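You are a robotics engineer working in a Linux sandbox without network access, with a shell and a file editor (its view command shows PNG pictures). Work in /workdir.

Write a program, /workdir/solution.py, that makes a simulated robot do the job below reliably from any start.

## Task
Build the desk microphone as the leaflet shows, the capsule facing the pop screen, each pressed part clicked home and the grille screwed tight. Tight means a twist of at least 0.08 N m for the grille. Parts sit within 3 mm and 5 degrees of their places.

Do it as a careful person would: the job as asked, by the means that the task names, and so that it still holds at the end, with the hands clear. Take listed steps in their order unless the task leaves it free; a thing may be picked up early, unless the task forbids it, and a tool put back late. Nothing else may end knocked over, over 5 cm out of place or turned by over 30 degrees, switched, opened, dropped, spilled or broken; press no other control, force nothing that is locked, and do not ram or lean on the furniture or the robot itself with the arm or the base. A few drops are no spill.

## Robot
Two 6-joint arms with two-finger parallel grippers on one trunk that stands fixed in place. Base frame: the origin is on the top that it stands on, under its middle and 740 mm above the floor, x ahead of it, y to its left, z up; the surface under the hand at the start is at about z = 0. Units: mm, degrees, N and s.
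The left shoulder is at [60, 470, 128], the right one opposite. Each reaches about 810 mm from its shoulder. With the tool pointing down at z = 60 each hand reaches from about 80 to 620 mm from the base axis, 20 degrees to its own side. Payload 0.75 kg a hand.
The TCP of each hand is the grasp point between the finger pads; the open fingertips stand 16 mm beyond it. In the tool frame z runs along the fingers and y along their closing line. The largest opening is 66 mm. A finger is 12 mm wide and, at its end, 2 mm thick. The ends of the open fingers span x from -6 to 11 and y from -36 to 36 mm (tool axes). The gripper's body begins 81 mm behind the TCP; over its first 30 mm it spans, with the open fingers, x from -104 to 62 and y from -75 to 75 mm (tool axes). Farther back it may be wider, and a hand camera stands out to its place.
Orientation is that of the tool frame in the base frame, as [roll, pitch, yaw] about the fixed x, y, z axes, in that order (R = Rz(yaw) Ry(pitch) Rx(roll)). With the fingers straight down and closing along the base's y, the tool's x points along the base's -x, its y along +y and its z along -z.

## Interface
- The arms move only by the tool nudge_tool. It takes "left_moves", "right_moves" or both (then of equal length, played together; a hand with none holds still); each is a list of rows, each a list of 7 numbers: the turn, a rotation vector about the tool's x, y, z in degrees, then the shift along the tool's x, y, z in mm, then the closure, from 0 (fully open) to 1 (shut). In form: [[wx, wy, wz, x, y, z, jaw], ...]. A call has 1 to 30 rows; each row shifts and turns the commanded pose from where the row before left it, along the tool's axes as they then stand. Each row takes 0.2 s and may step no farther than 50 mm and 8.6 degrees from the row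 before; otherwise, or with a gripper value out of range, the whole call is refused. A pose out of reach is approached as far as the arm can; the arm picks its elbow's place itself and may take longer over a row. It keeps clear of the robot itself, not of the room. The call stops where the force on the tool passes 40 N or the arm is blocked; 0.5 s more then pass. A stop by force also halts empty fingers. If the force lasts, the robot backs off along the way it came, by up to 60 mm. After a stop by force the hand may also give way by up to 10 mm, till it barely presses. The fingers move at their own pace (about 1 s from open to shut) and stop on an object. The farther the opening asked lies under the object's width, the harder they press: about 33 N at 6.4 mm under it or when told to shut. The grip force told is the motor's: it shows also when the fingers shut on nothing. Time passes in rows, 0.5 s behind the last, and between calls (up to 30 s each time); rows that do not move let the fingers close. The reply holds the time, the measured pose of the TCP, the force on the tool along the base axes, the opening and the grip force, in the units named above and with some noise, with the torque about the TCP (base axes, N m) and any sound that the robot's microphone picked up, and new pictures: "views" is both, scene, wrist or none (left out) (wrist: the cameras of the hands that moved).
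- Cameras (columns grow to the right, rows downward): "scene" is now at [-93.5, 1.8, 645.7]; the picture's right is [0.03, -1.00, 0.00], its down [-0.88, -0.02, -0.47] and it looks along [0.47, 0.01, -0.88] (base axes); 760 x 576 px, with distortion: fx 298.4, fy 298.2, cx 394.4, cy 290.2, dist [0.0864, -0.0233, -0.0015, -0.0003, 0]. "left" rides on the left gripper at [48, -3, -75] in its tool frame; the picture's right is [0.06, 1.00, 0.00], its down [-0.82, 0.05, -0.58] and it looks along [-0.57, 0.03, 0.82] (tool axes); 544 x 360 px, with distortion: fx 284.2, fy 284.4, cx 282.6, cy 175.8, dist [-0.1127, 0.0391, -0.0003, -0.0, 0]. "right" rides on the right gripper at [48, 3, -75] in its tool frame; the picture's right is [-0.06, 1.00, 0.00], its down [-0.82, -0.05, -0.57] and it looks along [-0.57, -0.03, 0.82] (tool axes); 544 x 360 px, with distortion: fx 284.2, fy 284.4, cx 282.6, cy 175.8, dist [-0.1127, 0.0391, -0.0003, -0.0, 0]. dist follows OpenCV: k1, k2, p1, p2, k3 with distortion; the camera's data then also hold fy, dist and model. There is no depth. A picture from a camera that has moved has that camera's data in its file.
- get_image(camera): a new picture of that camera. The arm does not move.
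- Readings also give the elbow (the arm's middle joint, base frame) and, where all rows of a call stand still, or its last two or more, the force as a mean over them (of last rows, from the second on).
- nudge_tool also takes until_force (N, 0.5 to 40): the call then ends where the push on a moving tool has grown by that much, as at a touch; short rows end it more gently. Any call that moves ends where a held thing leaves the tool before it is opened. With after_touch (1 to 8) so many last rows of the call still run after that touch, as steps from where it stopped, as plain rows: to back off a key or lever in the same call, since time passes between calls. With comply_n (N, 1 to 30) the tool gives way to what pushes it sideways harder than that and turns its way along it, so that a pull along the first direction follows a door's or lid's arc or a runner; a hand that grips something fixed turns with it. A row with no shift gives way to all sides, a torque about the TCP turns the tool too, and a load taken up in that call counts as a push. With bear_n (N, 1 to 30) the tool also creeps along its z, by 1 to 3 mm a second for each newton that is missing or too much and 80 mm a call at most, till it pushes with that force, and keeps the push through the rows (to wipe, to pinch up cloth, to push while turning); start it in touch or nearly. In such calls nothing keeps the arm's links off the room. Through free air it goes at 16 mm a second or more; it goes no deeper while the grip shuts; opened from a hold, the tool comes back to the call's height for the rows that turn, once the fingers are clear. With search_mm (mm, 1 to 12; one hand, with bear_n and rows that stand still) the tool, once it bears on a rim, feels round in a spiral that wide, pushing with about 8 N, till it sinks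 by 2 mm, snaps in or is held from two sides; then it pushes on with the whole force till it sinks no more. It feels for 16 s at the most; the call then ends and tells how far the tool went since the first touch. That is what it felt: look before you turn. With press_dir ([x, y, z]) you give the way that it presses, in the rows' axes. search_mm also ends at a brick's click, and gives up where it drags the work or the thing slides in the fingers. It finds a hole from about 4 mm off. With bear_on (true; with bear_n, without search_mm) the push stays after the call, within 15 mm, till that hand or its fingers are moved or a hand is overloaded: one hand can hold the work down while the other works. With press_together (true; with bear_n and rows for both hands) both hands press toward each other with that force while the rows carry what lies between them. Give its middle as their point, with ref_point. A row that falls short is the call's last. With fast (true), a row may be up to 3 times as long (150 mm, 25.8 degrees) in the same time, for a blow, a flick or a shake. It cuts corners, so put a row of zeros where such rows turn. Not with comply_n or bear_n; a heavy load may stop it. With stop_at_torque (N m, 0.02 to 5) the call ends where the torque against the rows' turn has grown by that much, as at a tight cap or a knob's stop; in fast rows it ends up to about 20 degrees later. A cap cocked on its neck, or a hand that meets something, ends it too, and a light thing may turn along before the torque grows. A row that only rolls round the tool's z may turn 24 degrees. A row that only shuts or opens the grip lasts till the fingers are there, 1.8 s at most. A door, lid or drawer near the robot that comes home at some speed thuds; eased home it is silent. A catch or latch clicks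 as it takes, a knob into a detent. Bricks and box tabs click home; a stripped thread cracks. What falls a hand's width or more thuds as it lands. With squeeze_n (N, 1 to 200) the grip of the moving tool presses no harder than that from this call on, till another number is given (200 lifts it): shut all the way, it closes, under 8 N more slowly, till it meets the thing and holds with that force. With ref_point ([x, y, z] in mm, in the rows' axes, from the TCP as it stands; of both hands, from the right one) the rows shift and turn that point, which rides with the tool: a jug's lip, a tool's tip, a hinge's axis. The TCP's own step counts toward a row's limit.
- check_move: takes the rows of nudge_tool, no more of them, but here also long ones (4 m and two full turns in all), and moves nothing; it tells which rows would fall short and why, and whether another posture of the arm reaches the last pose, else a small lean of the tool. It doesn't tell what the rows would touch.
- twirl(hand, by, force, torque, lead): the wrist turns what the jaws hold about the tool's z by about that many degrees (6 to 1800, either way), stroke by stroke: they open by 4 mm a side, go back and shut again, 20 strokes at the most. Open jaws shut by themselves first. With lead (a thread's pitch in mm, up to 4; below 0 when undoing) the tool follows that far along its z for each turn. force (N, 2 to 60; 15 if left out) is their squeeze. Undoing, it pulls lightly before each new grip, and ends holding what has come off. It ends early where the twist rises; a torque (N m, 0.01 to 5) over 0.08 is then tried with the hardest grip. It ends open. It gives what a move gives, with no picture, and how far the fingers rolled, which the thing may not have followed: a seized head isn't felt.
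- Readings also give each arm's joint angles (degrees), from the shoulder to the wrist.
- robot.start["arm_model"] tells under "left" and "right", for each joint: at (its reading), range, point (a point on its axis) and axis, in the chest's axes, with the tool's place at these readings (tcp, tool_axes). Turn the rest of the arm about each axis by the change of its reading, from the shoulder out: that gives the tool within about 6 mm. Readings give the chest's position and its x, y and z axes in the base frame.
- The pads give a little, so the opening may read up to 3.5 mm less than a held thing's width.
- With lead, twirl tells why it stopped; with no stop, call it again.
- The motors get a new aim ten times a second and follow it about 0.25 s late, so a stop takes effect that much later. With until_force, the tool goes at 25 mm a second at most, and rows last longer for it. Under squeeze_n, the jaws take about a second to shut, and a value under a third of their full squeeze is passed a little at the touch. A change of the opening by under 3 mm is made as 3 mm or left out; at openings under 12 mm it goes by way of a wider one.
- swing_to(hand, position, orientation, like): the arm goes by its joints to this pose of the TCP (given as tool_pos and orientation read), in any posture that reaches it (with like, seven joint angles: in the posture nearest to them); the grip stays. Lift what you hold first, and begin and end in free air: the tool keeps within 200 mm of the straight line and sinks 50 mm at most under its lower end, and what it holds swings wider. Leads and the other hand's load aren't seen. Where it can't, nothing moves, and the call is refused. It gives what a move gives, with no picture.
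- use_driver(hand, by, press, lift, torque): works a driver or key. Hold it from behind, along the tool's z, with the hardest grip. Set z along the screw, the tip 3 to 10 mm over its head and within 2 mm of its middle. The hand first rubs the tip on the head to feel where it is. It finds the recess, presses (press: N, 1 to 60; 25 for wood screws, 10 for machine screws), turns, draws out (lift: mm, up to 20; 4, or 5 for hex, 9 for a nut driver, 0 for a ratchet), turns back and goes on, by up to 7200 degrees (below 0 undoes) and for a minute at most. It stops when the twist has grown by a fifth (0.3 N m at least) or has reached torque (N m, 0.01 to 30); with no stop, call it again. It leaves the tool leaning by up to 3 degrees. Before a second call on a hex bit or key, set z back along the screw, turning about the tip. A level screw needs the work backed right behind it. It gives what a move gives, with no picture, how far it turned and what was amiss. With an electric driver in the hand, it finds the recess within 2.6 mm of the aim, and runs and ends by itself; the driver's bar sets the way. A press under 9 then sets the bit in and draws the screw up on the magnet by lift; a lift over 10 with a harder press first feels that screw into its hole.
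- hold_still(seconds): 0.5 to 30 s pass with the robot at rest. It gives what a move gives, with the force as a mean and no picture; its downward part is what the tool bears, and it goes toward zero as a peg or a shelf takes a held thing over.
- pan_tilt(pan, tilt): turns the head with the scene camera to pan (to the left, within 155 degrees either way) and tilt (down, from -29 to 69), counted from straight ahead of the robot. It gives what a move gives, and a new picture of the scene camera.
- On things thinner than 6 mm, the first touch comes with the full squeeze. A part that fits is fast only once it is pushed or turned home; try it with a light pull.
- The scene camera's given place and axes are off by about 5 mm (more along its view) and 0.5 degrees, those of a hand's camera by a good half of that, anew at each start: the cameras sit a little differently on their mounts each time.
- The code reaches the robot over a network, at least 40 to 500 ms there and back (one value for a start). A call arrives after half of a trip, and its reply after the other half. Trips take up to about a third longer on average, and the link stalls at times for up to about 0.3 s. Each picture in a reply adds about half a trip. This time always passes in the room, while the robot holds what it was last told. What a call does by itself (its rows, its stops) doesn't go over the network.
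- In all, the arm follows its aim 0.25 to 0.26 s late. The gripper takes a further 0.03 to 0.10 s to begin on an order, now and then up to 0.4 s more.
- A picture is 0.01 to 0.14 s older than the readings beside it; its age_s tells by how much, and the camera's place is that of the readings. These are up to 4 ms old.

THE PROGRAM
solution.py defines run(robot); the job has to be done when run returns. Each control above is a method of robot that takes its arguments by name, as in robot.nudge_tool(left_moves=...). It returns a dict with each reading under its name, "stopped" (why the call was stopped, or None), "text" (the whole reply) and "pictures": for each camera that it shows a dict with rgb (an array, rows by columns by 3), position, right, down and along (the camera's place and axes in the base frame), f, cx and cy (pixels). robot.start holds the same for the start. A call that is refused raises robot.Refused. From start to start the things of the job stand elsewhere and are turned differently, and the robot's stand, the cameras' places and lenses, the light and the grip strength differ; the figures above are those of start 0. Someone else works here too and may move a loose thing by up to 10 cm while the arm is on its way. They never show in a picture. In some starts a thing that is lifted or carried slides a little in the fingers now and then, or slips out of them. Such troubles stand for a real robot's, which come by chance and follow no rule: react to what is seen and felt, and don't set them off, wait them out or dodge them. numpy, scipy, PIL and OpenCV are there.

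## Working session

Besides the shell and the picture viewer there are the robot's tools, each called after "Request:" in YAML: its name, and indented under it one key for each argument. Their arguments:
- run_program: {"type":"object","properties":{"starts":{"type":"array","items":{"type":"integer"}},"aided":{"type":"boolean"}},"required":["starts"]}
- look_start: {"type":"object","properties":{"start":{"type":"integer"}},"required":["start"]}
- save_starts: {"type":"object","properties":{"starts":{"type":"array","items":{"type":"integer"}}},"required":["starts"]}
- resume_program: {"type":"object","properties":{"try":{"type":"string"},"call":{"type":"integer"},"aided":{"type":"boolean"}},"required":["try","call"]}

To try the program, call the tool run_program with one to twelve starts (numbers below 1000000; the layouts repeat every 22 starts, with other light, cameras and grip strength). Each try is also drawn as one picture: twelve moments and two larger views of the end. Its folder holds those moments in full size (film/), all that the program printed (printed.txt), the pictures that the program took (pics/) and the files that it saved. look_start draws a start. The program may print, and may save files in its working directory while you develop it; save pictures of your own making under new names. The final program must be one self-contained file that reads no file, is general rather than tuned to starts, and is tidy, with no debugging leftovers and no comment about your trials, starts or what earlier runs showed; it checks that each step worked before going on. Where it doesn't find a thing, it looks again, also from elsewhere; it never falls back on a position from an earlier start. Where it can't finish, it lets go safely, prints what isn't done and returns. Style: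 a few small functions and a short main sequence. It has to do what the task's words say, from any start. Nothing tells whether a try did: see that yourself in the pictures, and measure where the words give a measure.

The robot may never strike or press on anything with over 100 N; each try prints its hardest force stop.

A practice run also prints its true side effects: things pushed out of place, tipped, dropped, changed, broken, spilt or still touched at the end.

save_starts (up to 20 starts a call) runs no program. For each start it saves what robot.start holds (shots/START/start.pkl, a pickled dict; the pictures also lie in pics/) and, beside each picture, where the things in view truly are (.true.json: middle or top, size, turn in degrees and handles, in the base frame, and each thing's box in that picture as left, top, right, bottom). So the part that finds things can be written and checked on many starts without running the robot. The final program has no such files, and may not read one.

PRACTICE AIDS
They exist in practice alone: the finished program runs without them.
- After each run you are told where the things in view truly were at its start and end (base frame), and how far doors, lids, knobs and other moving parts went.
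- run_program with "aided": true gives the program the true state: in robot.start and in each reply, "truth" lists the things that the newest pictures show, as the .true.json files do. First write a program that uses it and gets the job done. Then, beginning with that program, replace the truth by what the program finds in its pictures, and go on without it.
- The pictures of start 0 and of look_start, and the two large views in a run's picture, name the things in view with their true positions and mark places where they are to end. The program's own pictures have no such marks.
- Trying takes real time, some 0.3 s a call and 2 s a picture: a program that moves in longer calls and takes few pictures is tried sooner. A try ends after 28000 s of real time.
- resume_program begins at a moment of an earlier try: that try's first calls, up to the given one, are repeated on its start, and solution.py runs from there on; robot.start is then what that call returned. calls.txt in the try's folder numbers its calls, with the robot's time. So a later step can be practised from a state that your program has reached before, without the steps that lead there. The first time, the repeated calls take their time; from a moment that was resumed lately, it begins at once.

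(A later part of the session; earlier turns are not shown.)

```bash
cd /workdir; ls; ls src dev tmp runs; wc -l src/*.py dev/*.py
```

```text
__pycache__
dev
pics
runs
shots
solution.py
src
start0
tmp
dev:
__pycache__
bias.py
build.sh
dims.py
draw.py
fits.py
harness.py
kin.py
layouts.pkl
lib0.py
load.py
mock.py
presses.py
t1.py
t2.py
t3.py
util.py
vis.py

runs:
002_start1
004_start2
005_start2
006_start2
007_start11
007_start13
007_start2
008_start2
009_start2
010_start5
010_start6
010_start8
011_start5
011_start6
011_start8
012_start5
013_start1
013_start9
014_start1
014_start9
015_start0
015_start1
015_start2
015_start9
016_start0
016_start12
016_start19
016_start2
016_start3
016_start9

src:
10_geometry.py
20_shapes.py
30_pictures.py
40_parts.py
50_belief.py
60_arm.py
70_bench.py
80_plans.py
85_steps.py

tmp:
D.pkl
a.png
b.png
d1.py
d2.py
d3.py
e1.py
e2.py
f1.py
f2.py
f3.py
g1.py
g2.py
j1.py
j2.py
j3.py
k1.py
m1.png
m2.png
mock
mockfix.py
mont.py
p1.py
p2.py
p3.py
p4.py
probe.pkl
r1.py
s1.py
v1.py
v2.py
   79 src/10_geometry.py
  128 src/20_shapes.py
  159 src/30_pictures.py
  121 src/40_parts.py
   52 src/50_belief.py
  203 src/60_arm.py
  127 src/70_bench.py
  115 src/80_plans.py
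  138 src/85_steps.py
   19 dev/bias.py
   28 dev/dims.py
   16 dev/draw.py
    6 dev/fits.py
  110 dev/harness.py
   29 dev/kin.py
   47 dev/lib0.py
   41 dev/load.py
   24 dev/mock.py
   15 dev/presses.py
   26 dev/t1.py
   19 dev/t2.py
   34 dev/t3.py
   10 dev/util.py
  258 dev/vis.py
 1804 total
```

```bash
cd /workdir; cat src/10_geometry.py src/20_shapes.py src/30_pictures.py
```

```text
"""Builds the desk microphone from its leaflet.

Things are found by fitting their outlines to the pictures. Every fit also calibrates the arms,
whose readings are some degrees off. Lengths are in mm, angles in degrees, poses are 4 x 4 matrices.
"""
import itertools
import re
from dataclasses import dataclass

import cv2
import numpy as np
from scipy.optimize import linear_sum_assignment
from scipy.spatial.transform import Rotation


class Trouble(Exception):
    """A step did not work; the text tells how."""


# ---------------------------------------------------------------- poses

X, Y, Z = np.eye(3)


def unit(v):
    v = np.asarray(v, float)
    return v / np.maximum(np.linalg.norm(v, axis=-1, keepdims=True), 1e-9)


def pose(place=(0, 0, 0), axes=np.eye(3)):
    T = np.eye(4)
    T[:3, :3], T[:3, 3] = axes, place
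    return T


def shift(x=0, y=0, z=0):
    return pose((x, y, z))


def turn(axis, degrees):
    """The turn about X, Y or Z; an array of angles gives an array of poses."""
    i, j = (np.argmax(axis) + np.array([1, 2])) % 3
    a = np.radians(degrees)
    T = np.zeros(np.shape(a) + (4, 4)) + np.eye(4)
    T[..., i, i], T[..., i, j], T[..., j, i], T[..., j, j] = np.cos(a), -np.sin(a), np.sin(a), np.cos(a)
    return T


def twist(v):
    """The pose given by a rotation vector and a shift."""
    return pose(v[3:], Rotation.from_rotvec(v[:3], degrees=True).as_matrix())


def untwist(T):
    return np.r_[Rotation.from_matrix(T[:3, :3]).as_rotvec(degrees=True), T[:3, 3]]


def inv(T):
    return np.linalg.inv(T)


def between(A, B):
    """The twist that leads from A to B, in the axes of A."""
    return untwist(inv(A) @ B)


def apply(T, points):
    return np.asarray(points) @ np.swapaxes(T[..., :3, :3], -1, -2) + T[..., None, :3, 3]


def heading(v):
    return np.degrees(np.arctan2(v[1], v[0]))


def lean(T):
    """How far the z axis of a pose is from upright."""
    return np.degrees(np.arccos(np.clip(T[..., 2, 2], -1, 1)))


# ---------------------------------------------------------------- shapes

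class Solid:
    """A cylinder (size: diameter) or a box (size: two sides) that reaches from z0 to z1 in its frame.

    bevel rounds its edges, bore opens a round hole in its top, and with z0 = z1 it is a mere mark on a
    surface. weight, crease and base tell how well its outline, its inner edges and its lower edge show.
    """

    def __init__(self, size, z0, z1, frame=np.eye(4), bevel=0.4, bore=0, weight=1.0, crease=1.0, base=1.0):
        self.round = np.isscalar(size)
        self.half = np.r_[np.broadcast_to(size, 2), z1 - z0] / 2
        self.frame = frame @ shift(z=(z0 + z1) / 2)
        self.mark = z0 == z1
        self.bevel = 0 if self.mark else bevel
        self.bore, self.weight, self.crease, self.base = bore, weight, crease, base
        self.edges = self.rims() if self.round else self.box_edges()

    def moved(self, T):
        twin = object.__new__(Solid)
        twin.__dict__ = dict(self.__dict__, frame=T @ self.frame)
        return twin

    @staticmethod
    def spots(half):
        """Evenly spread places along an edge."""
        n = int(np.clip(round(half / 1.2), 3, 30))
        return half * np.linspace(-1, 1, 2 * n + 1)[1::2, None]

    @staticmethod
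    def pack(edges):
        """Rows of points, tangents and the normals of the two faces that meet there."""
        return np.concatenate([np.stack(np.broadcast_arrays(*edge)) for edge in edges], 1)

    def rims(self):
        r, _, h = self.half - self.bevel
        out = turn(Z, np.linspace(0, 360, 12 + 2 * int(r), endpoint=False))[:, :3, 0]
        along = np.cross(Z, out)
        edges = [(r * out + up * h * Z, along, up * Z, out) for up in ((1,) if self.mark else (1, -1))]
        if self.bore:
            edges.append((self.bore / 2 * out + h * Z, along, Z, unit(Z - out)))
        return self.pack(edges)

    def box_edges(self):
        h, E = self.half - self.bevel, np.eye(3)
        return self.pack([(self.spots(h[i]) * E[i] + a * h[j] * E[j] + b * h[k] * E[k], E[i], b * E[k], a * E[j])
                          for i, j, k in ((0, 1, 2), (1, 0, 2), (2, 0, 1)) for a in (1, -1) for b in (1, -1)
                          if not self.mark or (k == 2 and b == 1)])

    def corners(self):
        """Points that span the solid, in its frame."""
        if self.round:
            return np.vstack([turn(Z, np.arange(0, 360, 30))[:, :3, :3] @ (self.half * [1, 0, up]) for up in (1, -1)])
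        return self.half * np.array(list(itertools.product((1, -1), repeat=3)))

    def limbs(self, eye):
        """The two lines where the side of a cylinder turns away from the eye."""
        r, _, h = self.half - self.bevel
        wide = np.degrees(np.arccos(self.half[0] / max(np.hypot(*eye[:2]), self.half[0])))
        return self.pack([(r * out + self.spots(0.9 * h) * Z, Z, out, out)
                          for out in turn(Z, heading(eye) + np.array([wide, -wide]))[:, :3, 0]])

    def outline(self, eye):
        """Points on the edges as the eye sees them, with their tangents and weights."""
        eye = (eye - self.frame[:3, 3]) @ self.frame[:3, :3]
        p, t, a, b = np.hstack([self.edges, self.limbs(eye)]) if self.round and not self.mark else self.edges
        sight = unit(eye - p)
        fa, fb = (a * sight).sum(1), (b * sight).sum(1)
        limb, crease = (a == b).all(1), (fa > 0) & (fb > 0)
        bulge = np.where((crease | limb)[:, None], a + b, a * abs(fb)[:, None] + b * abs(fa)[:, None])
        w = np.where(crease, self.crease * np.clip(4 * np.minimum(fa, fb), 0, 1), (fa > 0) | (fb > 0))
        w = np.where(limb, np.clip(4 * np.hypot(sight[:, 0], sight[:, 1]) - 0.4, 0, 1), w)
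        w = (fa > 0.15) if self.mark else w * np.where(a[:, 2] < 0, self.base, 1)
        return apply(self.frame, p + self.bevel * unit(bulge)), t @ self.frame[:3, :3].T, self.weight * w

    def hides(self, points, eye, grow=-0.4):
        """Which of the points lie behind this solid."""
        if self.mark:
            return np.zeros(len(points), bool)
        o, d = (eye - self.frame[:3, 3]) @ self.frame[:3, :3], (points - eye) @ self.frame[:3, :3] + 1e-9
        h = self.half + grow
        ends = np.sort([(-h - o) / d, (h - o) / d], 0)
        near, far = ends[0].max(1), ends[1].min(1)
        if self.round:
            a, b = (d[:, :2] ** 2).sum(1), d[:, :2] @ o[:2]
            root = np.sqrt(np.maximum(b * b - a * (o[:2] @ o[:2] - h[0] ** 2), 0))
            near, far = np.maximum(near, (-b - root) / a), np.minimum(far, (-b + root) / a)
        entry, end = (np.linalg.norm(o[:2] + d[:, :2] * k, axis=1) for k in (near[:, None], 1))
        return (near < far) & (near < 1) & (far > 0) & (np.maximum(entry, end) >= self.bore / 2 - grow * (self.bore > 0))

    def distance(self, points):
        """Signed distance of points from this solid."""
        p = abs((points - self.frame[:3, 3]) @ self.frame[:3, :3])
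        if self.round:
            p = np.stack([np.hypot(p[..., 0], p[..., 1]), p[..., 2]], -1)
        p = p - self.half[-p.shape[-1]:]
        return np.linalg.norm(np.maximum(p, 0), axis=-1) + np.minimum(p.max(-1), 0)


class Wire:
    """Straight edges that always show, each given by its ends."""

    def __init__(self, lines):
        self.points = np.concatenate([np.linspace(a, b, 18)[1:-1] for a, b in lines])
        self.tangents = np.repeat([unit(b - a) for a, b in lines], 16, 0)

    def outline(self, eye):
        return self.points, self.tangents, np.ones(len(self.points))

    def hides(self, points, eye):
        return np.zeros(len(points), bool)


def moved(shape, T):
    return [solid.moved(T) for solid in shape]


def outline(shape, eye):
    """The edges of a list of solids; what they hide of each other has no weight."""
    lines = [solid.outline(eye) for solid in shape]
    owner = np.repeat(np.arange(len(shape)), [len(line[0]) for line in lines])
    p, t, w = (np.concatenate(column) for column in zip(*lines))
    p, t, w, owner = p[w > 0], t[w > 0], w[w > 0], owner[w > 0]
    for k, solid in enumerate(shape):
        w = w * ((owner == k) | ~solid.hides(p, eye))
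    return p, t, w


# ---------------------------------------------------------------- pictures

FINGER = np.array([[17.4, 19.7, -25], [9.2, 2.1, 16], [9.2, 0, 16], [-0.5, 0, 16], [-22.7, 6.1, -45]])


def finger_corners(opening):
    return [(FINGER + Y * opening / 2) * [1, side, 1] for side in (1, -1)]


class Picture:
    """One camera picture, with the means to fit shapes to its edges. Poses here are in the camera's frame."""

    def __init__(self, data):
        self.rgb = data['rgb']
        axes = Rotation.from_matrix(np.column_stack([data['right'], data['down'], data['along']])).as_matrix()
        self.camera = pose(data['position'], axes)
        self.lens = np.array([[data['f'], 0, data['cx']], [0, data['fy'], data['cy']], [0, 0, 1]])
        self.distortion = np.asarray(data['dist'], float)
        self.tone = np.sqrt(cv2.GaussianBlur(self.rgb.astype(np.float32), (0, 0), 0.7) + 4)
        self.light = cv2.GaussianBlur((self.rgb.astype(np.float32) / 255) ** 2.2, (0, 0), 0.7)
        self.free = np.ones(self.rgb.shape[:2], np.uint8)
        self.maps = None

    def project(self, points):
        k1, k2, p1, p2, k3 = self.distortion
        x, y = np.clip(points[..., :2] / np.maximum(points[..., 2:], 1), -1.6, 1.6).T
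        r = x * x + y * y
        g = 1 + r * (k1 + r * (k2 + r * k3))
        bent = np.array([x * g + 2 * p1 * x * y + p2 * (r + 2 * x * x), y * g + p1 * (r + 2 * y * y) + 2 * p2 * x * y])
        return bent.T * np.diag(self.lens)[:2] + self.lens[:2, 2]

    def rays(self, pixels):
        xy = cv2.undistortPoints(np.asarray(pixels, float).reshape(-1, 1, 2), self.lens, self.distortion)[:, 0]
        return np.c_[xy, np.ones(len(xy))]

    def shows(self, pixels):
        u, v = np.round(pixels).astype(int).T
        height, width = self.free.shape
        return (u.clip(3, width - 4) == u) & (v.clip(3, height - 4) == v) & (self.free[v % height, u % width] > 0)

    def mask_fingers(self, hand, opening):
        for corners, aside in zip(finger_corners(opening), (2000, -2000)):
            uv = self.project(apply(hand, corners))
            out = uv[1] + 1.6 * (uv[0] - uv[1])
            shade = np.int32([[out, *uv[1:4], uv[3] + 1.6 * (uv[4] - uv[3]), [aside, 900], [aside, out[1]]]])
            cv2.fillPoly(self.free, shade, 0)
            cv2.polylines(self.free, shade, True, 0, 7)

    def trace(self, shape, T, cover=()):
        """The edge points that should show, with their pixels, normals and weights."""
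        eye = inv(T)[:3, 3]
        p, t, w = outline(shape, eye)
        seen = apply(T, p)
        for solid in cover:
            w = w * ~solid.hides(seen, np.zeros(3), 1.0)
        uv = self.project(seen)
        normal = unit(self.project(apply(T, p + 0.1 * t)) - uv)[:, ::-1] * [1, -1]
        keep = (w > 0.02) & self.shows(uv) & (seen[:, 2] > 20)
        return p[keep], uv[keep], normal[keep], w[keep]

    def nearest_edges(self, uv, normal, spread):
        """For each pixel, how far along its normal the likeliest edge lies and how clear it is.

        Edges are chosen by tone, so that dark ones count, and placed by light, so that blur does not move them.
        """
        reach = np.ceil(2.5 * spread) + 2.5
        steps = np.arange(-reach, reach + 0.01, 0.5)
        across = np.array([-1.2, 0, 1.2])[:, None] * (normal[:, ::-1] * [1, -1])[:, None, None]
        at = (uv[:, None, None] + steps[:, None, None] * normal[:, None, None] + across).reshape(len(uv), -1, 2)
        slopes = []
        for image in (self.tone, self.light):
            line = cv2.remap(image, at.astype(np.float32), None, cv2.INTER_LINEAR, borderMode=cv2.BORDER_REPLICATE)
            line = line.reshape(len(uv), -1, 3, 3).mean(2)
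            change = line[:, 2:] - line[:, :-2]
            slope = np.sqrt(change.mean(2) ** 2 + 3 * change.var(2))
            slopes.append((slope[:, :-2], slope[:, 1:-1], slope[:, 2:]))
        rows, steps = np.arange(len(uv)), steps[2:-2]
        a, b, c = slopes[0]
        merit = ((b >= a) & (b > c)) * np.sqrt(np.maximum(b - 0.04, 0)) * np.exp(-0.5 * (steps / spread) ** 2)
        chosen = merit.argmax(1)
        clear = (merit.max(1) > 0) * (1 - 0.04 / (b[rows, chosen] ** 2 + 0.04))
        a, b, c = slopes[1]
        nearness = ((b >= a) & (b > c)) * np.maximum(1.6 - abs(steps - steps[chosen, None]), 0)
        peak = rows, nearness.argmax(1)
        exact = steps[peak[1]] + (a - c)[peak] / 4 / np.minimum((a - 2 * b + c)[peak], -1e-9)
        return np.where(nearness.max(1) > 0, exact, steps[chosen]), clear

    def edge_maps(self):
        """How much each pixel looks like an edge, for twelve directions."""
        if self.maps is None:
            tone = cv2.GaussianBlur(self.tone, (0, 0), 0.8)
            gx, gy = (cv2.Sobel(tone, cv2.CV_32F, k, 1 - k, scale=1 / 8) for k in (1, 0))
            xx, xy, yy = (gx * gx).mean(2), (gx * gy).mean(2), (gy * gy).mean(2)
            slopes = np.sqrt([abs(xx * c * c + 2 * xy * c * s + yy * s * s)
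                              for c, s in np.float32(turn(Z, np.arange(0, 180, 15))[:, :2, 0])])
            maps = np.tanh(np.maximum(slopes - np.roll(slopes, 6, 0), 0) / 0.2)
            self.maps = np.where(self.free > 0, maps, np.float32(0.15))
        return self.maps

    def votes(self, shape, T, reach, cover=()):
        """How well the outline matches when shifted by up to reach pixels, and its middle pixel."""
        _, uv, normal, w = self.trace(shape, T, cover)
        size = 2 * reach + 1
        total = np.zeros((size, size), np.float32)
        if len(uv) < 10:
            return total, self.lens[:2, 2]
        maps, (height, width) = self.edge_maps(), self.free.shape
        for (u, v), k, weight in zip(np.round(uv).astype(int) - reach, np.round(heading(normal.T) / 15) % 12, w):
            patch = maps[int(k), max(v, 0):v + size, max(u, 0):u + size]
            total[max(-v, 0):height - v, max(-u, 0):width - u] += np.float32(weight) * (patch - np.float32(0.15))
        return total / w.sum(), uv.mean(0)

    def slide(self, shape, T, reach, cover=()):
        """The best shift of the whole outline across the picture: its score and the pose."""
        votes, middle = self.votes(shape, T, reach, cover)
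        step = np.array(np.unravel_index(votes.argmax(), votes.shape))[::-1] - reach
        a, b = unit(self.rays([middle, middle + step]))
        return votes.max(), twist(np.r_[np.degrees(np.cross(a, b)), 0, 0, 0]) @ T

    def motion(self, T, points):
        """How the pixels of the points move with each of the six twists of T."""
        nudged = [points + 0.01 * np.radians(np.cross(axis, points)) for axis in np.eye(3)]
        nudged += [points + 0.01 * axis for axis in np.eye(3)]
        return np.stack([self.project(apply(T, p)) - self.project(apply(T, points)) for p in nudged], -1) / 0.01

    def refine(self, shape, T, prior, covariance, spreads=(4, 3, 2, 1.5, 1.2, 1.2), cover=()):
        """Draws the outline onto the edges: the share that found one, the pose and its covariance."""
        known = inv(covariance)
        for spread in spreads:
            p, uv, normal, weight = self.trace(shape, T, cover)
            if len(p) < 10:
                return 0, prior, covariance
            offset, clear = self.nearest_edges(uv, normal, spread)
            J, strayed, step = np.einsum('ni,nij->nj', normal, self.motion(T, p)), between(prior, T), np.zeros(6)
            for _ in range(5):
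                w = weight * clear / (1 + ((offset - J @ step) / (0.6 * spread)) ** 2) ** 2
                H = J.T * w @ J / 4 + known
                step = np.linalg.solve(H, J.T * w @ offset / 4 - known @ strayed)
            T = T @ twist(step)
        return w.sum() / weight.sum(), T, inv(H)

    def fit(self, shape, prior, covariance, cover=(), tries=40):
        """Searches all the poses that the covariance allows; gives what refine gives."""
        points = self.trace(shape, prior, cover)[0]
        if len(points) < 10:
            return 0, prior, covariance
        motion = self.motion(prior, points)
        blur = np.sqrt(np.einsum('nij,jk,nik->ni', motion, covariance, motion).max())
        starts = [prior]
        if blur > 1.5:
            draws = np.random.default_rng(0).multivariate_normal(np.zeros(6), covariance, min(tries, int(3 * blur)))
            middle = motion.mean(0)
            draws -= draws @ middle.T @ inv(middle @ covariance @ middle.T) @ middle @ covariance
            slid = [self.slide(shape, prior @ twist(v), int(min(3 * blur + 2, 110)), cover) for v in (0 * draws[0], *draws)]
            starts += [T for _, T in sorted(slid, key=lambda s: -s[0])[:4]]
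        fits = [self.refine(shape, T, prior, covariance, cover=cover) for T in starts]
        return max(fits, key=lambda f: f[0] - 0.002 * between(prior, f[1]) @ inv(covariance) @ between(prior, f[1]))
```

```bash
cd /workdir; cat src/40_parts.py src/50_belief.py src/60_arm.py
```

```text
# ---------------------------------------------------------------- the things of the job

PAD = np.array([3.0, 0, 9])  # the middle of the finger pads in the tool frame
TIP = np.array([4.5, 0, 12.3])  # where they take hold of something that lies flat
ANY_TURN = np.arange(0, 360, 15)
HALF_TURN = np.array([0, 180])
ANY_SIDE = range(0, 180, 15)
UPRIGHT, SLANTED, FLAT = (0, 15, -15, 30, -30), (45, -45, 55, -55), (65, -65, 75, -75, 90, -90)
POST, SHAFT, SOCKET = shift(35, 0), shift(-12, -32), shift(-60, 0)


def pinches(lowest, width, tilts=UPRIGHT, sides=(0,), frame=np.eye(4), cost=0, at=PAD):
    """Grasps across a part's axis whose fingertips stay above lowest: (tool pose, width, cost)."""
    return [(frame @ shift(z=lowest + 7 * np.cos(np.radians(t)) + 6.5 * abs(np.sin(np.radians(t))))
             @ turn(Z, side) @ turn(Y, 180 + t) @ shift(*-at), width, cost + (abs(t) - abs(tilts[0])) / 25)
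            for side in sides for t in tilts]


def rim_pinches(tilts, rolls=(0,)):
    """Grasps across the capsule's disc, which lies flat at first."""
    return [(shift(z=28.8) @ turn(X, roll) @ turn(Y, 180 + way * t) @ shift(*-TIP), 32, 0)
            for t in tilts for roll in rolls for way in (1, -1)]


def overturned(height):
    return shift(z=height) @ turn(X, 180)


@dataclass(eq=False)
class Thing:
    """Something on the bench. Its frame has z up, as it stands in the finished microphone."""
    name: str
    shape: list
    turns: np.ndarray  # the turns about z that leave it the same
    tips: tuple = (0,)  # by how much it can be tipped over and rest on the table, the usual way first
    seat: np.ndarray = None  # its pose on the foot
    depth: float = 0  # how far it slides onto its seat
    above: float = 0  # how much higher it has to pass on its way there
    clicks: bool = False
    grasps: list = ()  # for putting it in place
    spare: list = ()  # for turning it over
    squeeze: float = 200
    home: bool = False  # whether it was heard to click
    rest: np.ndarray = None  # its pose relative to its spot
    spot: object = None  # x, y, yaw, and how far it is raised and leans

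    def pose(self):
        x, y, yaw, z, *leaning = self.spot.value
        return shift(x, y, z) @ turn(Z, yaw) @ twist([*leaning, 0, 0, 0, 0]) @ self.rest

    def points(self):
        return np.vstack([apply(solid.frame, solid.corners()) for solid in self.shape])

    def turn_shows(self, tip):
        """Whether its turn about its own axis is known well enough when it is tipped over by so much."""
        return tip < 30 or 0 not in self.tips or len(self.turns) > 2

    def resting(self, tip):
        """Its pose on the table, tipped over by so much, with its middle over the origin."""
        points = apply(turn(Y, tip), self.points())
        return shift(-(points[:, 0].min() + points[:, 0].max()) / 2, 0, -points[:, 2].min() * (tip != 0)) @ turn(Y, tip)


def make_foot():
    return Thing('foot', [
        Solid((180.3, 110.3), 2.2, 19, bevel=5, crease=0), Solid(12, 19, 59.7, POST, weight=0.5, base=0),
        Solid((8.1, 8.1), 59.7, 73.7, POST, base=0), Solid(10.9, 19, 20.3, SHAFT, weight=0.5),
        Solid(5.9, 20.3, 29, SHAFT, weight=0.5, base=0), Solid((18.1, 18.1), 19, 33.6, SOCKET, weight=0.7, base=0.3),
        Solid((9.2, 9.2), 33.6, 33.6, SOCKET)], np.array([0]))


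def make_rack():
    return Thing('rack', [Solid((150, 60), 0, 20)], HALF_TURN)


def make_leaflet():
    return Thing('leaflet', [Solid((420, 8), 0, 297, shift(0, -96) @ turn(X, -27))], np.array([0]))


def make_parts():
    """The parts in the order of the leaflet."""
    disc = shift(z=28.8) @ turn(Y, 90)
    return [
        Thing('gain knob', [Solid(22.5, 0, 17.4, crease=0), Solid(18.3, 17.4, 17.4)], ANY_TURN, (0, 90, 180),
              SHAFT @ shift(z=20.2), depth=9, clicks=True, grasps=pinches(3, 23),
              spare=pinches(1.5, 23, SLANTED + FLAT) + pinches(1.5, 23, SLANTED, frame=overturned(17.4))),
        Thing('stem tube', [Solid(22, 0, 29.6, bore=13.1)], ANY_TURN, (0, 90), POST @ shift(z=18), depth=56,
              grasps=pinches(10, 22), spare=pinches(9, 22, SLANTED + FLAT)),
        Thing('rubber damper', [Solid(38, 0, 12.2, bore=13.1)], ANY_TURN, (0, 90), POST @ shift(z=47.3), depth=26.7,
              grasps=pinches(1.5, 38), spare=pinches(1.5, 38, SLANTED + FLAT), squeeze=11),
        Thing('bottom cup', [Solid(49.9, 0, 7.8), Solid(43, 7.8, 24.5, base=0.3), Solid(39.9, 26, 26),
                             Solid((2.3, 27), 24.7, 24.7, weight=1.5)], HALF_TURN, (0, 101, 180),
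              POST @ shift(z=60), depth=14, clicks=True, grasps=pinches(10, 43, sides=ANY_SIDE),
              spare=pinches(9.5, 43, SLANTED + FLAT, ANY_SIDE) + pinches(12, 50, SLANTED, ANY_SIDE, overturned(26))),
        Thing('circuit board', [Solid((1.6, 26), 0, 63, bevel=0.2, crease=0.3), Solid((11.7, 17.7), 36, 54, crease=0.5)],
              HALF_TURN, (88,), POST @ shift(z=78), depth=8, clicks=True,
              grasps=pinches(39, 12, sides=(90,)) + pinches(38, 26, UPRIGHT + SLANTED + FLAT, cost=3, at=TIP)),
        Thing('brass band', [Solid(53.1, 0, 10.3, bore=44)], ANY_TURN, (0, 90), POST @ shift(z=68), depth=18, above=56,
              grasps=pinches(1.5, 53), spare=pinches(1.5, 53, SLANTED + FLAT)),
        Thing('body sleeve', [Solid(49.9, 0, 63.5, bore=43.9)], ANY_TURN, (0, 90), POST @ shift(z=78), depth=8, above=56,
              grasps=pinches(38, 50), spare=pinches(26, 50, SLANTED + FLAT)),
        Thing('capsule deck', [Solid(43, 0, 6.5, weight=0.3), Solid(50.3, 6.5, 16), Solid(41.7, 16, 23.3, base=0.3),
                               Solid((4.8, 13), 23, 23, weight=1.5)], HALF_TURN, (0, 90, 180),
              POST @ shift(z=135), depth=7, clicks=True, grasps=pinches(7, 50, sides=ANY_SIDE),
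              spare=pinches(4, 50, SLANTED + FLAT, ANY_SIDE) + pinches(4, 50, SLANTED, ANY_SIDE, overturned(23.3))),
        Thing('capsule', [Solid(31.8, -6.1, 6.1, disc, crease=0.5), Solid((11.9, 17.9), 7.1, 13.8, crease=0.5),
                          Solid((4.2, 12), 0, 7.1, crease=0.5), Solid(24.6, 6.1, 6.1, disc, weight=0.5),
                          Solid(24.6, 6.1, 6.1, disc @ turn(Y, 180), weight=0.5)], HALF_TURN, (90,),
              POST @ shift(z=151.3), depth=7, clicks=True,
              grasps=rim_pinches((45, 60, 75)), spare=rim_pinches((75, 90, 105, 120), (0, 25, -25, 50, -50))),
        Thing('grille', [Solid(50, -14, 0, turn(X, 180), bore=42), Solid(49, 1, 65, bevel=14.5, crease=0, base=0)],
              ANY_TURN, (90, 0), POST @ shift(z=151), depth=8, above=40,
              grasps=pinches(24, 49, UPRIGHT + SLANTED + FLAT)),
        Thing('pop screen', [Solid((8, 8), 0, 14), Solid((13.8, 13.8), 14, 43.6, crease=0.4),
                             Solid(6.9, 43.6, 114, base=0),
                             Solid(92.5, -4.5, 4.5, shift(z=159.4) @ turn(Y, 90), bevel=4.5, crease=0)], HALF_TURN, (91,),
              SOCKET @ shift(z=19.6), depth=14, clicks=True,
              grasps=pinches(26, 14, SLANTED + FLAT, (0, 90)) + pinches(26, 14, SLANTED + FLAT, cost=3, at=TIP)
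              + [grasp for z in (47, 67, 87) for grasp in pinches(z, 7, SLANTED + FLAT, ANY_SIDE, cost=z / 20)])]


# ---------------------------------------------------------------- what is known, and how well

class Belief:
    """One Kalman filter over the errors of the arms and the spots of the things."""

    NOISE = np.diag(np.array([0.15, 0.15, 0.1, 0.25, 0.25, 0.3]) ** 2)

    def __init__(self):
        self.mean, self.covariance = np.zeros(0), np.zeros((0, 0))

    def unknown(self, value, sigma):
        index = len(self.mean) + np.arange(len(sigma))
        self.mean = np.r_[self.mean, value]
        self.covariance = np.pad(self.covariance, (0, len(sigma)))
        self.covariance[index, index] = np.square(sigma)
        return Unknown(self, index)

    def predict(self, model, unknowns):
        """The pose that model() gives, how it depends on the unknowns, and its covariance."""
        T, J = model(), np.zeros((6, len(self.mean)))
        for k in np.concatenate([u.index for u in unknowns]):
            self.mean[k] += 0.01
            J[:, k] = between(T, model()) / 0.01
            self.mean[k] -= 0.01
        return T, J, J @ self.covariance @ J.T + self.NOISE

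    def learn(self, model, unknowns, seen, covariance):
        """Takes in that the predicted pose, sharpened by a picture, has become seen."""
        before = self.mean.copy()
        for _ in range(3):
            T, J, S = self.predict(model, unknowns)
            gain = self.covariance @ J.T @ inv(S)
            self.mean = before + gain @ (between(T, seen) + J @ (self.mean - before))
        self.covariance = self.covariance - gain @ (S - covariance) @ gain.T


class Unknown:
    def __init__(self, belief, index):
        self.belief, self.index = belief, index

    @property
    def value(self):
        return self.belief.mean[self.index]

    @property
    def sigma(self):
        return np.sqrt(self.belief.covariance[self.index, self.index])

    def loosen(self, sigma):
        self.belief.covariance[self.index, self.index] += np.square(sigma)


# ---------------------------------------------------------------- an arm

UPPER_ARM, FOREARM, HAND = np.array([59.6, 0, 300]), 300, 199.8
LOWEST, HIGHEST = np.array([-165, -98, 22, -168, 12, -168]), np.array([165, 66, 172, 168, 121, 168])
PARKED = np.array([0, -14, 90, 0, 104, 0.0])
PLAY = np.array([0.16, 0.9, 0.35, 0.08, 0.25, 0.2])  # how far friction keeps a moving joint behind its command
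STIFFNESS = np.array([300, 300, 300, 60, 120, 60])  # N m per radian
WIDEST = 66
MOUNTS = {'left': [-28.07, -26.48, 83.6, 48, -3, -75], 'right': [-26.9, -28.55, 90.16, 48, 3, -75]}
FINGER_BALLS = np.array([[1.5, 1, 15, 1], [7.5, 1, 15, 1], [4, 2.5, 9, 4], [3, 4.5, 0, 7], [2, 9, -18, 11],
                         [0, 14, -42, 17], [0, 17, -66, 20]])
HAND_BALLS = np.array([[0, -55, -100, 24], [0, -20, -102, 26], [0, 20, -102, 26], [0, 55, -100, 24],
                       [46, -9, -90, 17], [46, 9, -90, 17], [-48, 0, -112, 24], [-78, 0, -116, 26],
                       [-102, 0, -120, 26], [0, 0, -135, 36], [0, 0, -170, 33], [0, 0, -200, 33]])


class Arm:
    """Moves one arm by its joints. Poses are true ones: the readings corrected by the calibration."""

    def __init__(self, robot, side, belief):
        self.robot, self.side, self.sign = robot, side, {'left': -1, 'right': 1}[side]
        self.shoulder = np.array([60, -470 * self.sign, 128.0])
        self.offsets = belief.unknown(np.zeros(6), [2, 2, 2.5, 4, 4, 4])
        self.flange = belief.unknown([0, 0, 0, -1, 0, -1], [0.3, 0.3, 0.3, 0.7, 0.5, 0.7])
        self.mount = twist(np.array(MOUNTS[side]))
        self.jaw, self.slack, self.load, self.held, self.clicked = 0.0, np.zeros(6), None, None, False
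        self.read(robot.start)

    # kinematics

    def links(self, joints):
        """The frames of the forearm and of the tool."""
        q1, q2, q3, q4, q5, q6 = np.moveaxis(joints * [self.sign, 1, 1, self.sign, 1, self.sign], -1, 0)
        forearm = pose(self.shoulder) @ turn(Z, q1) @ turn(Y, q2) @ pose(UPPER_ARM) @ turn(Y, q3)
        return forearm, forearm @ shift(z=FOREARM) @ turn(Z, q4) @ turn(Y, q5) @ turn(Z, q6) @ shift(z=HAND)

    def angles(self, T):
        """The inverse of links, with the elbow up and the wrist bent down."""
        x, y, z = np.moveaxis(T[..., :3, 3] - HAND * T[..., :3, 2] - self.shoulder, -1, 0)
        upper, far, crank = np.linalg.norm(UPPER_ARM), np.sqrt(x * x + y * y + z * z), heading(UPPER_ARM[::-2])
        elbow = np.arccos(np.clip((far ** 2 - upper ** 2 - FOREARM ** 2) / (2 * upper * FOREARM), -1, 1))
        q1, q3 = heading((x, y)), np.degrees(elbow) + crank
        q2 = heading((z, np.hypot(x, y))) - heading((upper + FOREARM * np.cos(elbow), FOREARM * np.sin(elbow))) - crank
        M = np.moveaxis(turn(Y, -q2 - q3) @ turn(Z, -q1) @ T, (-2, -1), (0, 1))
        q4, q5, q6 = heading(M[:, 2]), np.degrees(np.arccos(M[2, 2].clip(-1, 1))), heading((-M[2, 0], M[2, 1]))
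        return np.stack([self.sign * q1, q2, q3, self.sign * q4, q5, self.sign * q6], -1)

    def tool(self, joints=None):
        return self.links((self.joints if joints is None else joints) + self.offsets.value)[1] @ twist(self.flange.value)

    def camera(self):
        return self.tool() @ self.mount

    def solve(self, T):
        return self.angles(T @ inv(twist(self.flange.value))) - self.offsets.value

    def strain(self, joints):
        """A cost that grows toward the joints' limits and is infinite beyond them."""
        room = np.minimum(joints - LOWEST, HIGHEST - joints)
        room[..., 2] = np.minimum(room[..., 2], room[..., 2] + self.offsets.value[2])
        cost = (np.maximum(1 - room / 20, 0) ** 2).sum(-1) * 3 + (joints[..., 3] / 70) ** 2 + (joints[..., 5] / 200) ** 2
        wrist = apply(self.links(joints)[0], [FOREARM * Z])[..., 0, :] - self.shoulder
        ahead = (wrist * turn(Z, self.sign * joints[..., 0])[..., :3, 0]).sum(-1)
        return np.where((room.min(-1) > 0) & (ahead > 70), cost, np.inf)

    def balls(self, joints, opening, load=np.zeros((0, 3))):
        """Centres and radii of balls that fill the arm and cover the points of its load."""
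        fingers = FINGER_BALLS + [0, opening / 2, 0, 0]
        hand = np.vstack([fingers, fingers * [1, -1, 1, 1], HAND_BALLS, np.c_[load, np.zeros(len(load))]])
        forearm = apply(self.links(joints + self.offsets.value)[0], np.outer(np.arange(0, FOREARM, 43), Z))
        return np.concatenate([apply(self.tool(joints), hand[:, :3]), forearm], -2), np.r_[hand[:, 3], [35] * 7]

    def lever(self, point):
        """How a point that rides with the tool moves with each joint, in mm per degree."""
        here = apply(self.tool(), [point])
        return (apply(self.tool(self.joints + 0.01 * np.eye(6)), [point]) - here)[:, 0].T / 0.01

    # readings and moves

    def read(self, reply):
        axes = Rotation.from_euler('xyz', reply[self.side + '_orientation'], degrees=True).as_matrix()
        self.joints = self.angles(pose(reply[self.side + '_tool_pos'], axes))
        self.force = np.array(reply[self.side + '_contact_force'])
        self.opening, self.reply = reply[self.side + '_opening'], reply
        self.clicked |= 'snap' in reply.get('heard', '')
        return reply

    def picture(self):
        self.command([self.joints + self.slack], views='wrist')
        picture = Picture(self.reply['pictures'][self.side])
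        picture.mask_fingers(inv(self.mount), self.opening)
        return picture

    def find_mount(self):
        """Places the camera by the edges of the fingers in its picture."""
        picture = Picture(self.robot.start['pictures'][self.side])
        edges = [Wire([(c[k], c[k + 1]) for c in finger_corners(self.opening) for k in (0, 2, 3)])]
        prior, covariance = inv(self.mount), np.diag(np.array([0.3, 0.3, 0.3, 4, 4, 4]) ** 2)
        fits = [picture.refine(edges, prior @ shift(*v), prior, covariance, (8, 5, 3, 2, 1.5))
                for v in itertools.product((-4, 0, 4), (-3, 0, 3), (-4, 0, 4))]
        self.mount = inv(max(fits, key=lambda f: f[0])[1])

    def rows(self, commands):
        poses = self.links(np.array(commands))[1]
        return [[*between(a, b).tolist(), self.jaw] for a, b in zip(poses, poses[1:])]

    def barred(self, path):
        """The places on a path, from 0 to 1, where the robot says that it would fall short."""
        picks = np.linspace(len(path) - 1, 0, min(len(path), 30)).round().astype(int)[::-1]
        text = self.robot.check_move(**{self.side + '_moves': self.rows([self.joints + self.slack, *path[picks]])})['text']
        short = re.search(r'fall short: row ([\d, ]+)', text)
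        return [int(row) / len(picks) for row in short[1].split(',')] if short else []

    def command(self, commands, **options):
        """Plays joint commands; tells whether they ran to their end."""
        last = self.joints + self.slack
        for k in range(0, len(commands), 30):
            batch = [last, *commands[k:k + 30]]
            self.read(self.robot.nudge_tool(**{self.side + '_moves': self.rows(batch)}, **options))
            last = batch[-1]
            if self.reply['stopped'] or 'out of reach' in self.reply['text']:
                self.slack = np.zeros(6)
                return False
            self.slack = last - self.joints
        return True

    def follow(self, path, **options):
        """Goes through free air along a path of joint angles, leading each joint by its play."""
        steps = np.diff([self.joints, *path], axis=0)
        leads, lead = [], self.slack.clip(-PLAY, PLAY)
        for step in steps:
            lead = np.where(abs(step) > 0.03, PLAY * np.sign(step), lead)
            leads.append(lead)
        before = self.joints
        done = self.command([self.joints + leads[0], *(np.array(path) + leads)], **options)
        if not done:
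            raise Trouble(f'the {self.side} arm was stopped: {self.reply["stopped"] or "out of reach"}')
        ran = (abs(self.joints - before) > 0.3) & (abs(steps[-1]) > 0.1)
        self.slack = np.where(ran, lead, self.slack.clip(-PLAY, PLAY))

    def pace(self, a, b, step=36):
        """The joint angles on the way from a to b, a row apart."""
        tools = self.links(np.linspace(a, b, 9))[1]
        longest = 8 * np.max([abs(np.linalg.norm(between(A, B).reshape(2, 3), axis=1)) for A, B in zip(tools, tools[1:])], 0)
        return np.linspace(a, b, int(max(longest[0] / 6.5, longest[1] / step)) + 2)[1:]

    def line(self, target, step=12, **options):
        """Moves the tool in a straight line."""
        start = self.tool()
        way = between(start, target)
        count = int(max(np.linalg.norm(way[:3]) / 4, np.linalg.norm(way[3:]) / step)) + 1
        path = self.solve(np.array([start @ twist(way * (k + 1) / count) for k in range(count)]))
        if np.isinf(self.strain(path[-1].clip(LOWEST + 1, HIGHEST - 1))) or abs(path - path.clip(LOWEST, HIGHEST)).max() > 5:
            raise Trouble(f'the {self.side} arm does not reach far enough')
        self.follow(path, **options)

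    def settle(self, target, point=PAD, tolerance=0.5, tries=6):
        """Corrects until a point that rides with the tool is where the target pose has it."""
        for _ in range(tries):
            miss = apply(target, [point])[0] - apply(self.tool(), [point])[0]
            if np.linalg.norm(miss * [1, 1, 0.4]) < tolerance and np.linalg.norm(between(self.tool(), target)[:3]) < 0.8:
                return
            self.follow([self.solve(target)])

    def press(self, target, point, force, lowest=-6):
        """Slides straight down toward the target pose and pushes, by up to force, where it meets resistance.

        Gives the height above the target at which it ends.
        """
        def height():
            return (apply(self.tool(), [point]) - apply(target, [point]))[0, 2]

        push, step = 0, 2
        for _ in range(45):
            before = height()
            if push > force or before < lowest or self.clicked:
                break
            aim = self.solve(shift(z=before - step) @ target)
            way = self.solve(shift(z=before - 2 * step) @ target) - self.joints
            lead = np.where(abs(way) > 0.03, PLAY * np.sign(way), self.slack.clip(-PLAY, PLAY))
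            spring = np.degrees(np.degrees(self.lever(point)[2]) / 1000 * -push / STIFFNESS)
            if not self.command([aim + lead + spring]):
                break
            moved = before - height()
            push = push + 6 if moved < 0.35 * step else max(push - 2.5 * max(moved - step, 0), 0)
            step = np.clip(min(moved * 1.5, height() / 2), 2, 7)
        return height()

    def feel_in(self, force):
        """Feels round for the opening under the held part and pushes it in."""
        down = (-self.tool()[2, :3]).tolist()
        self.command([self.joints + self.slack] * 2, bear_n=force, search_mm=3, press_dir=down)
        self.slack = np.zeros(6)

    def relax(self):
        """Takes all spring out of the joints."""
        self.command([self.joints])

    def grip(self, opening, **options):
        self.jaw = float(np.clip(1 - opening / WIDEST, 0, 1))
        self.read(self.robot.nudge_tool(**{self.side + '_moves': [[0] * 6 + [self.jaw]]}, **options))
```

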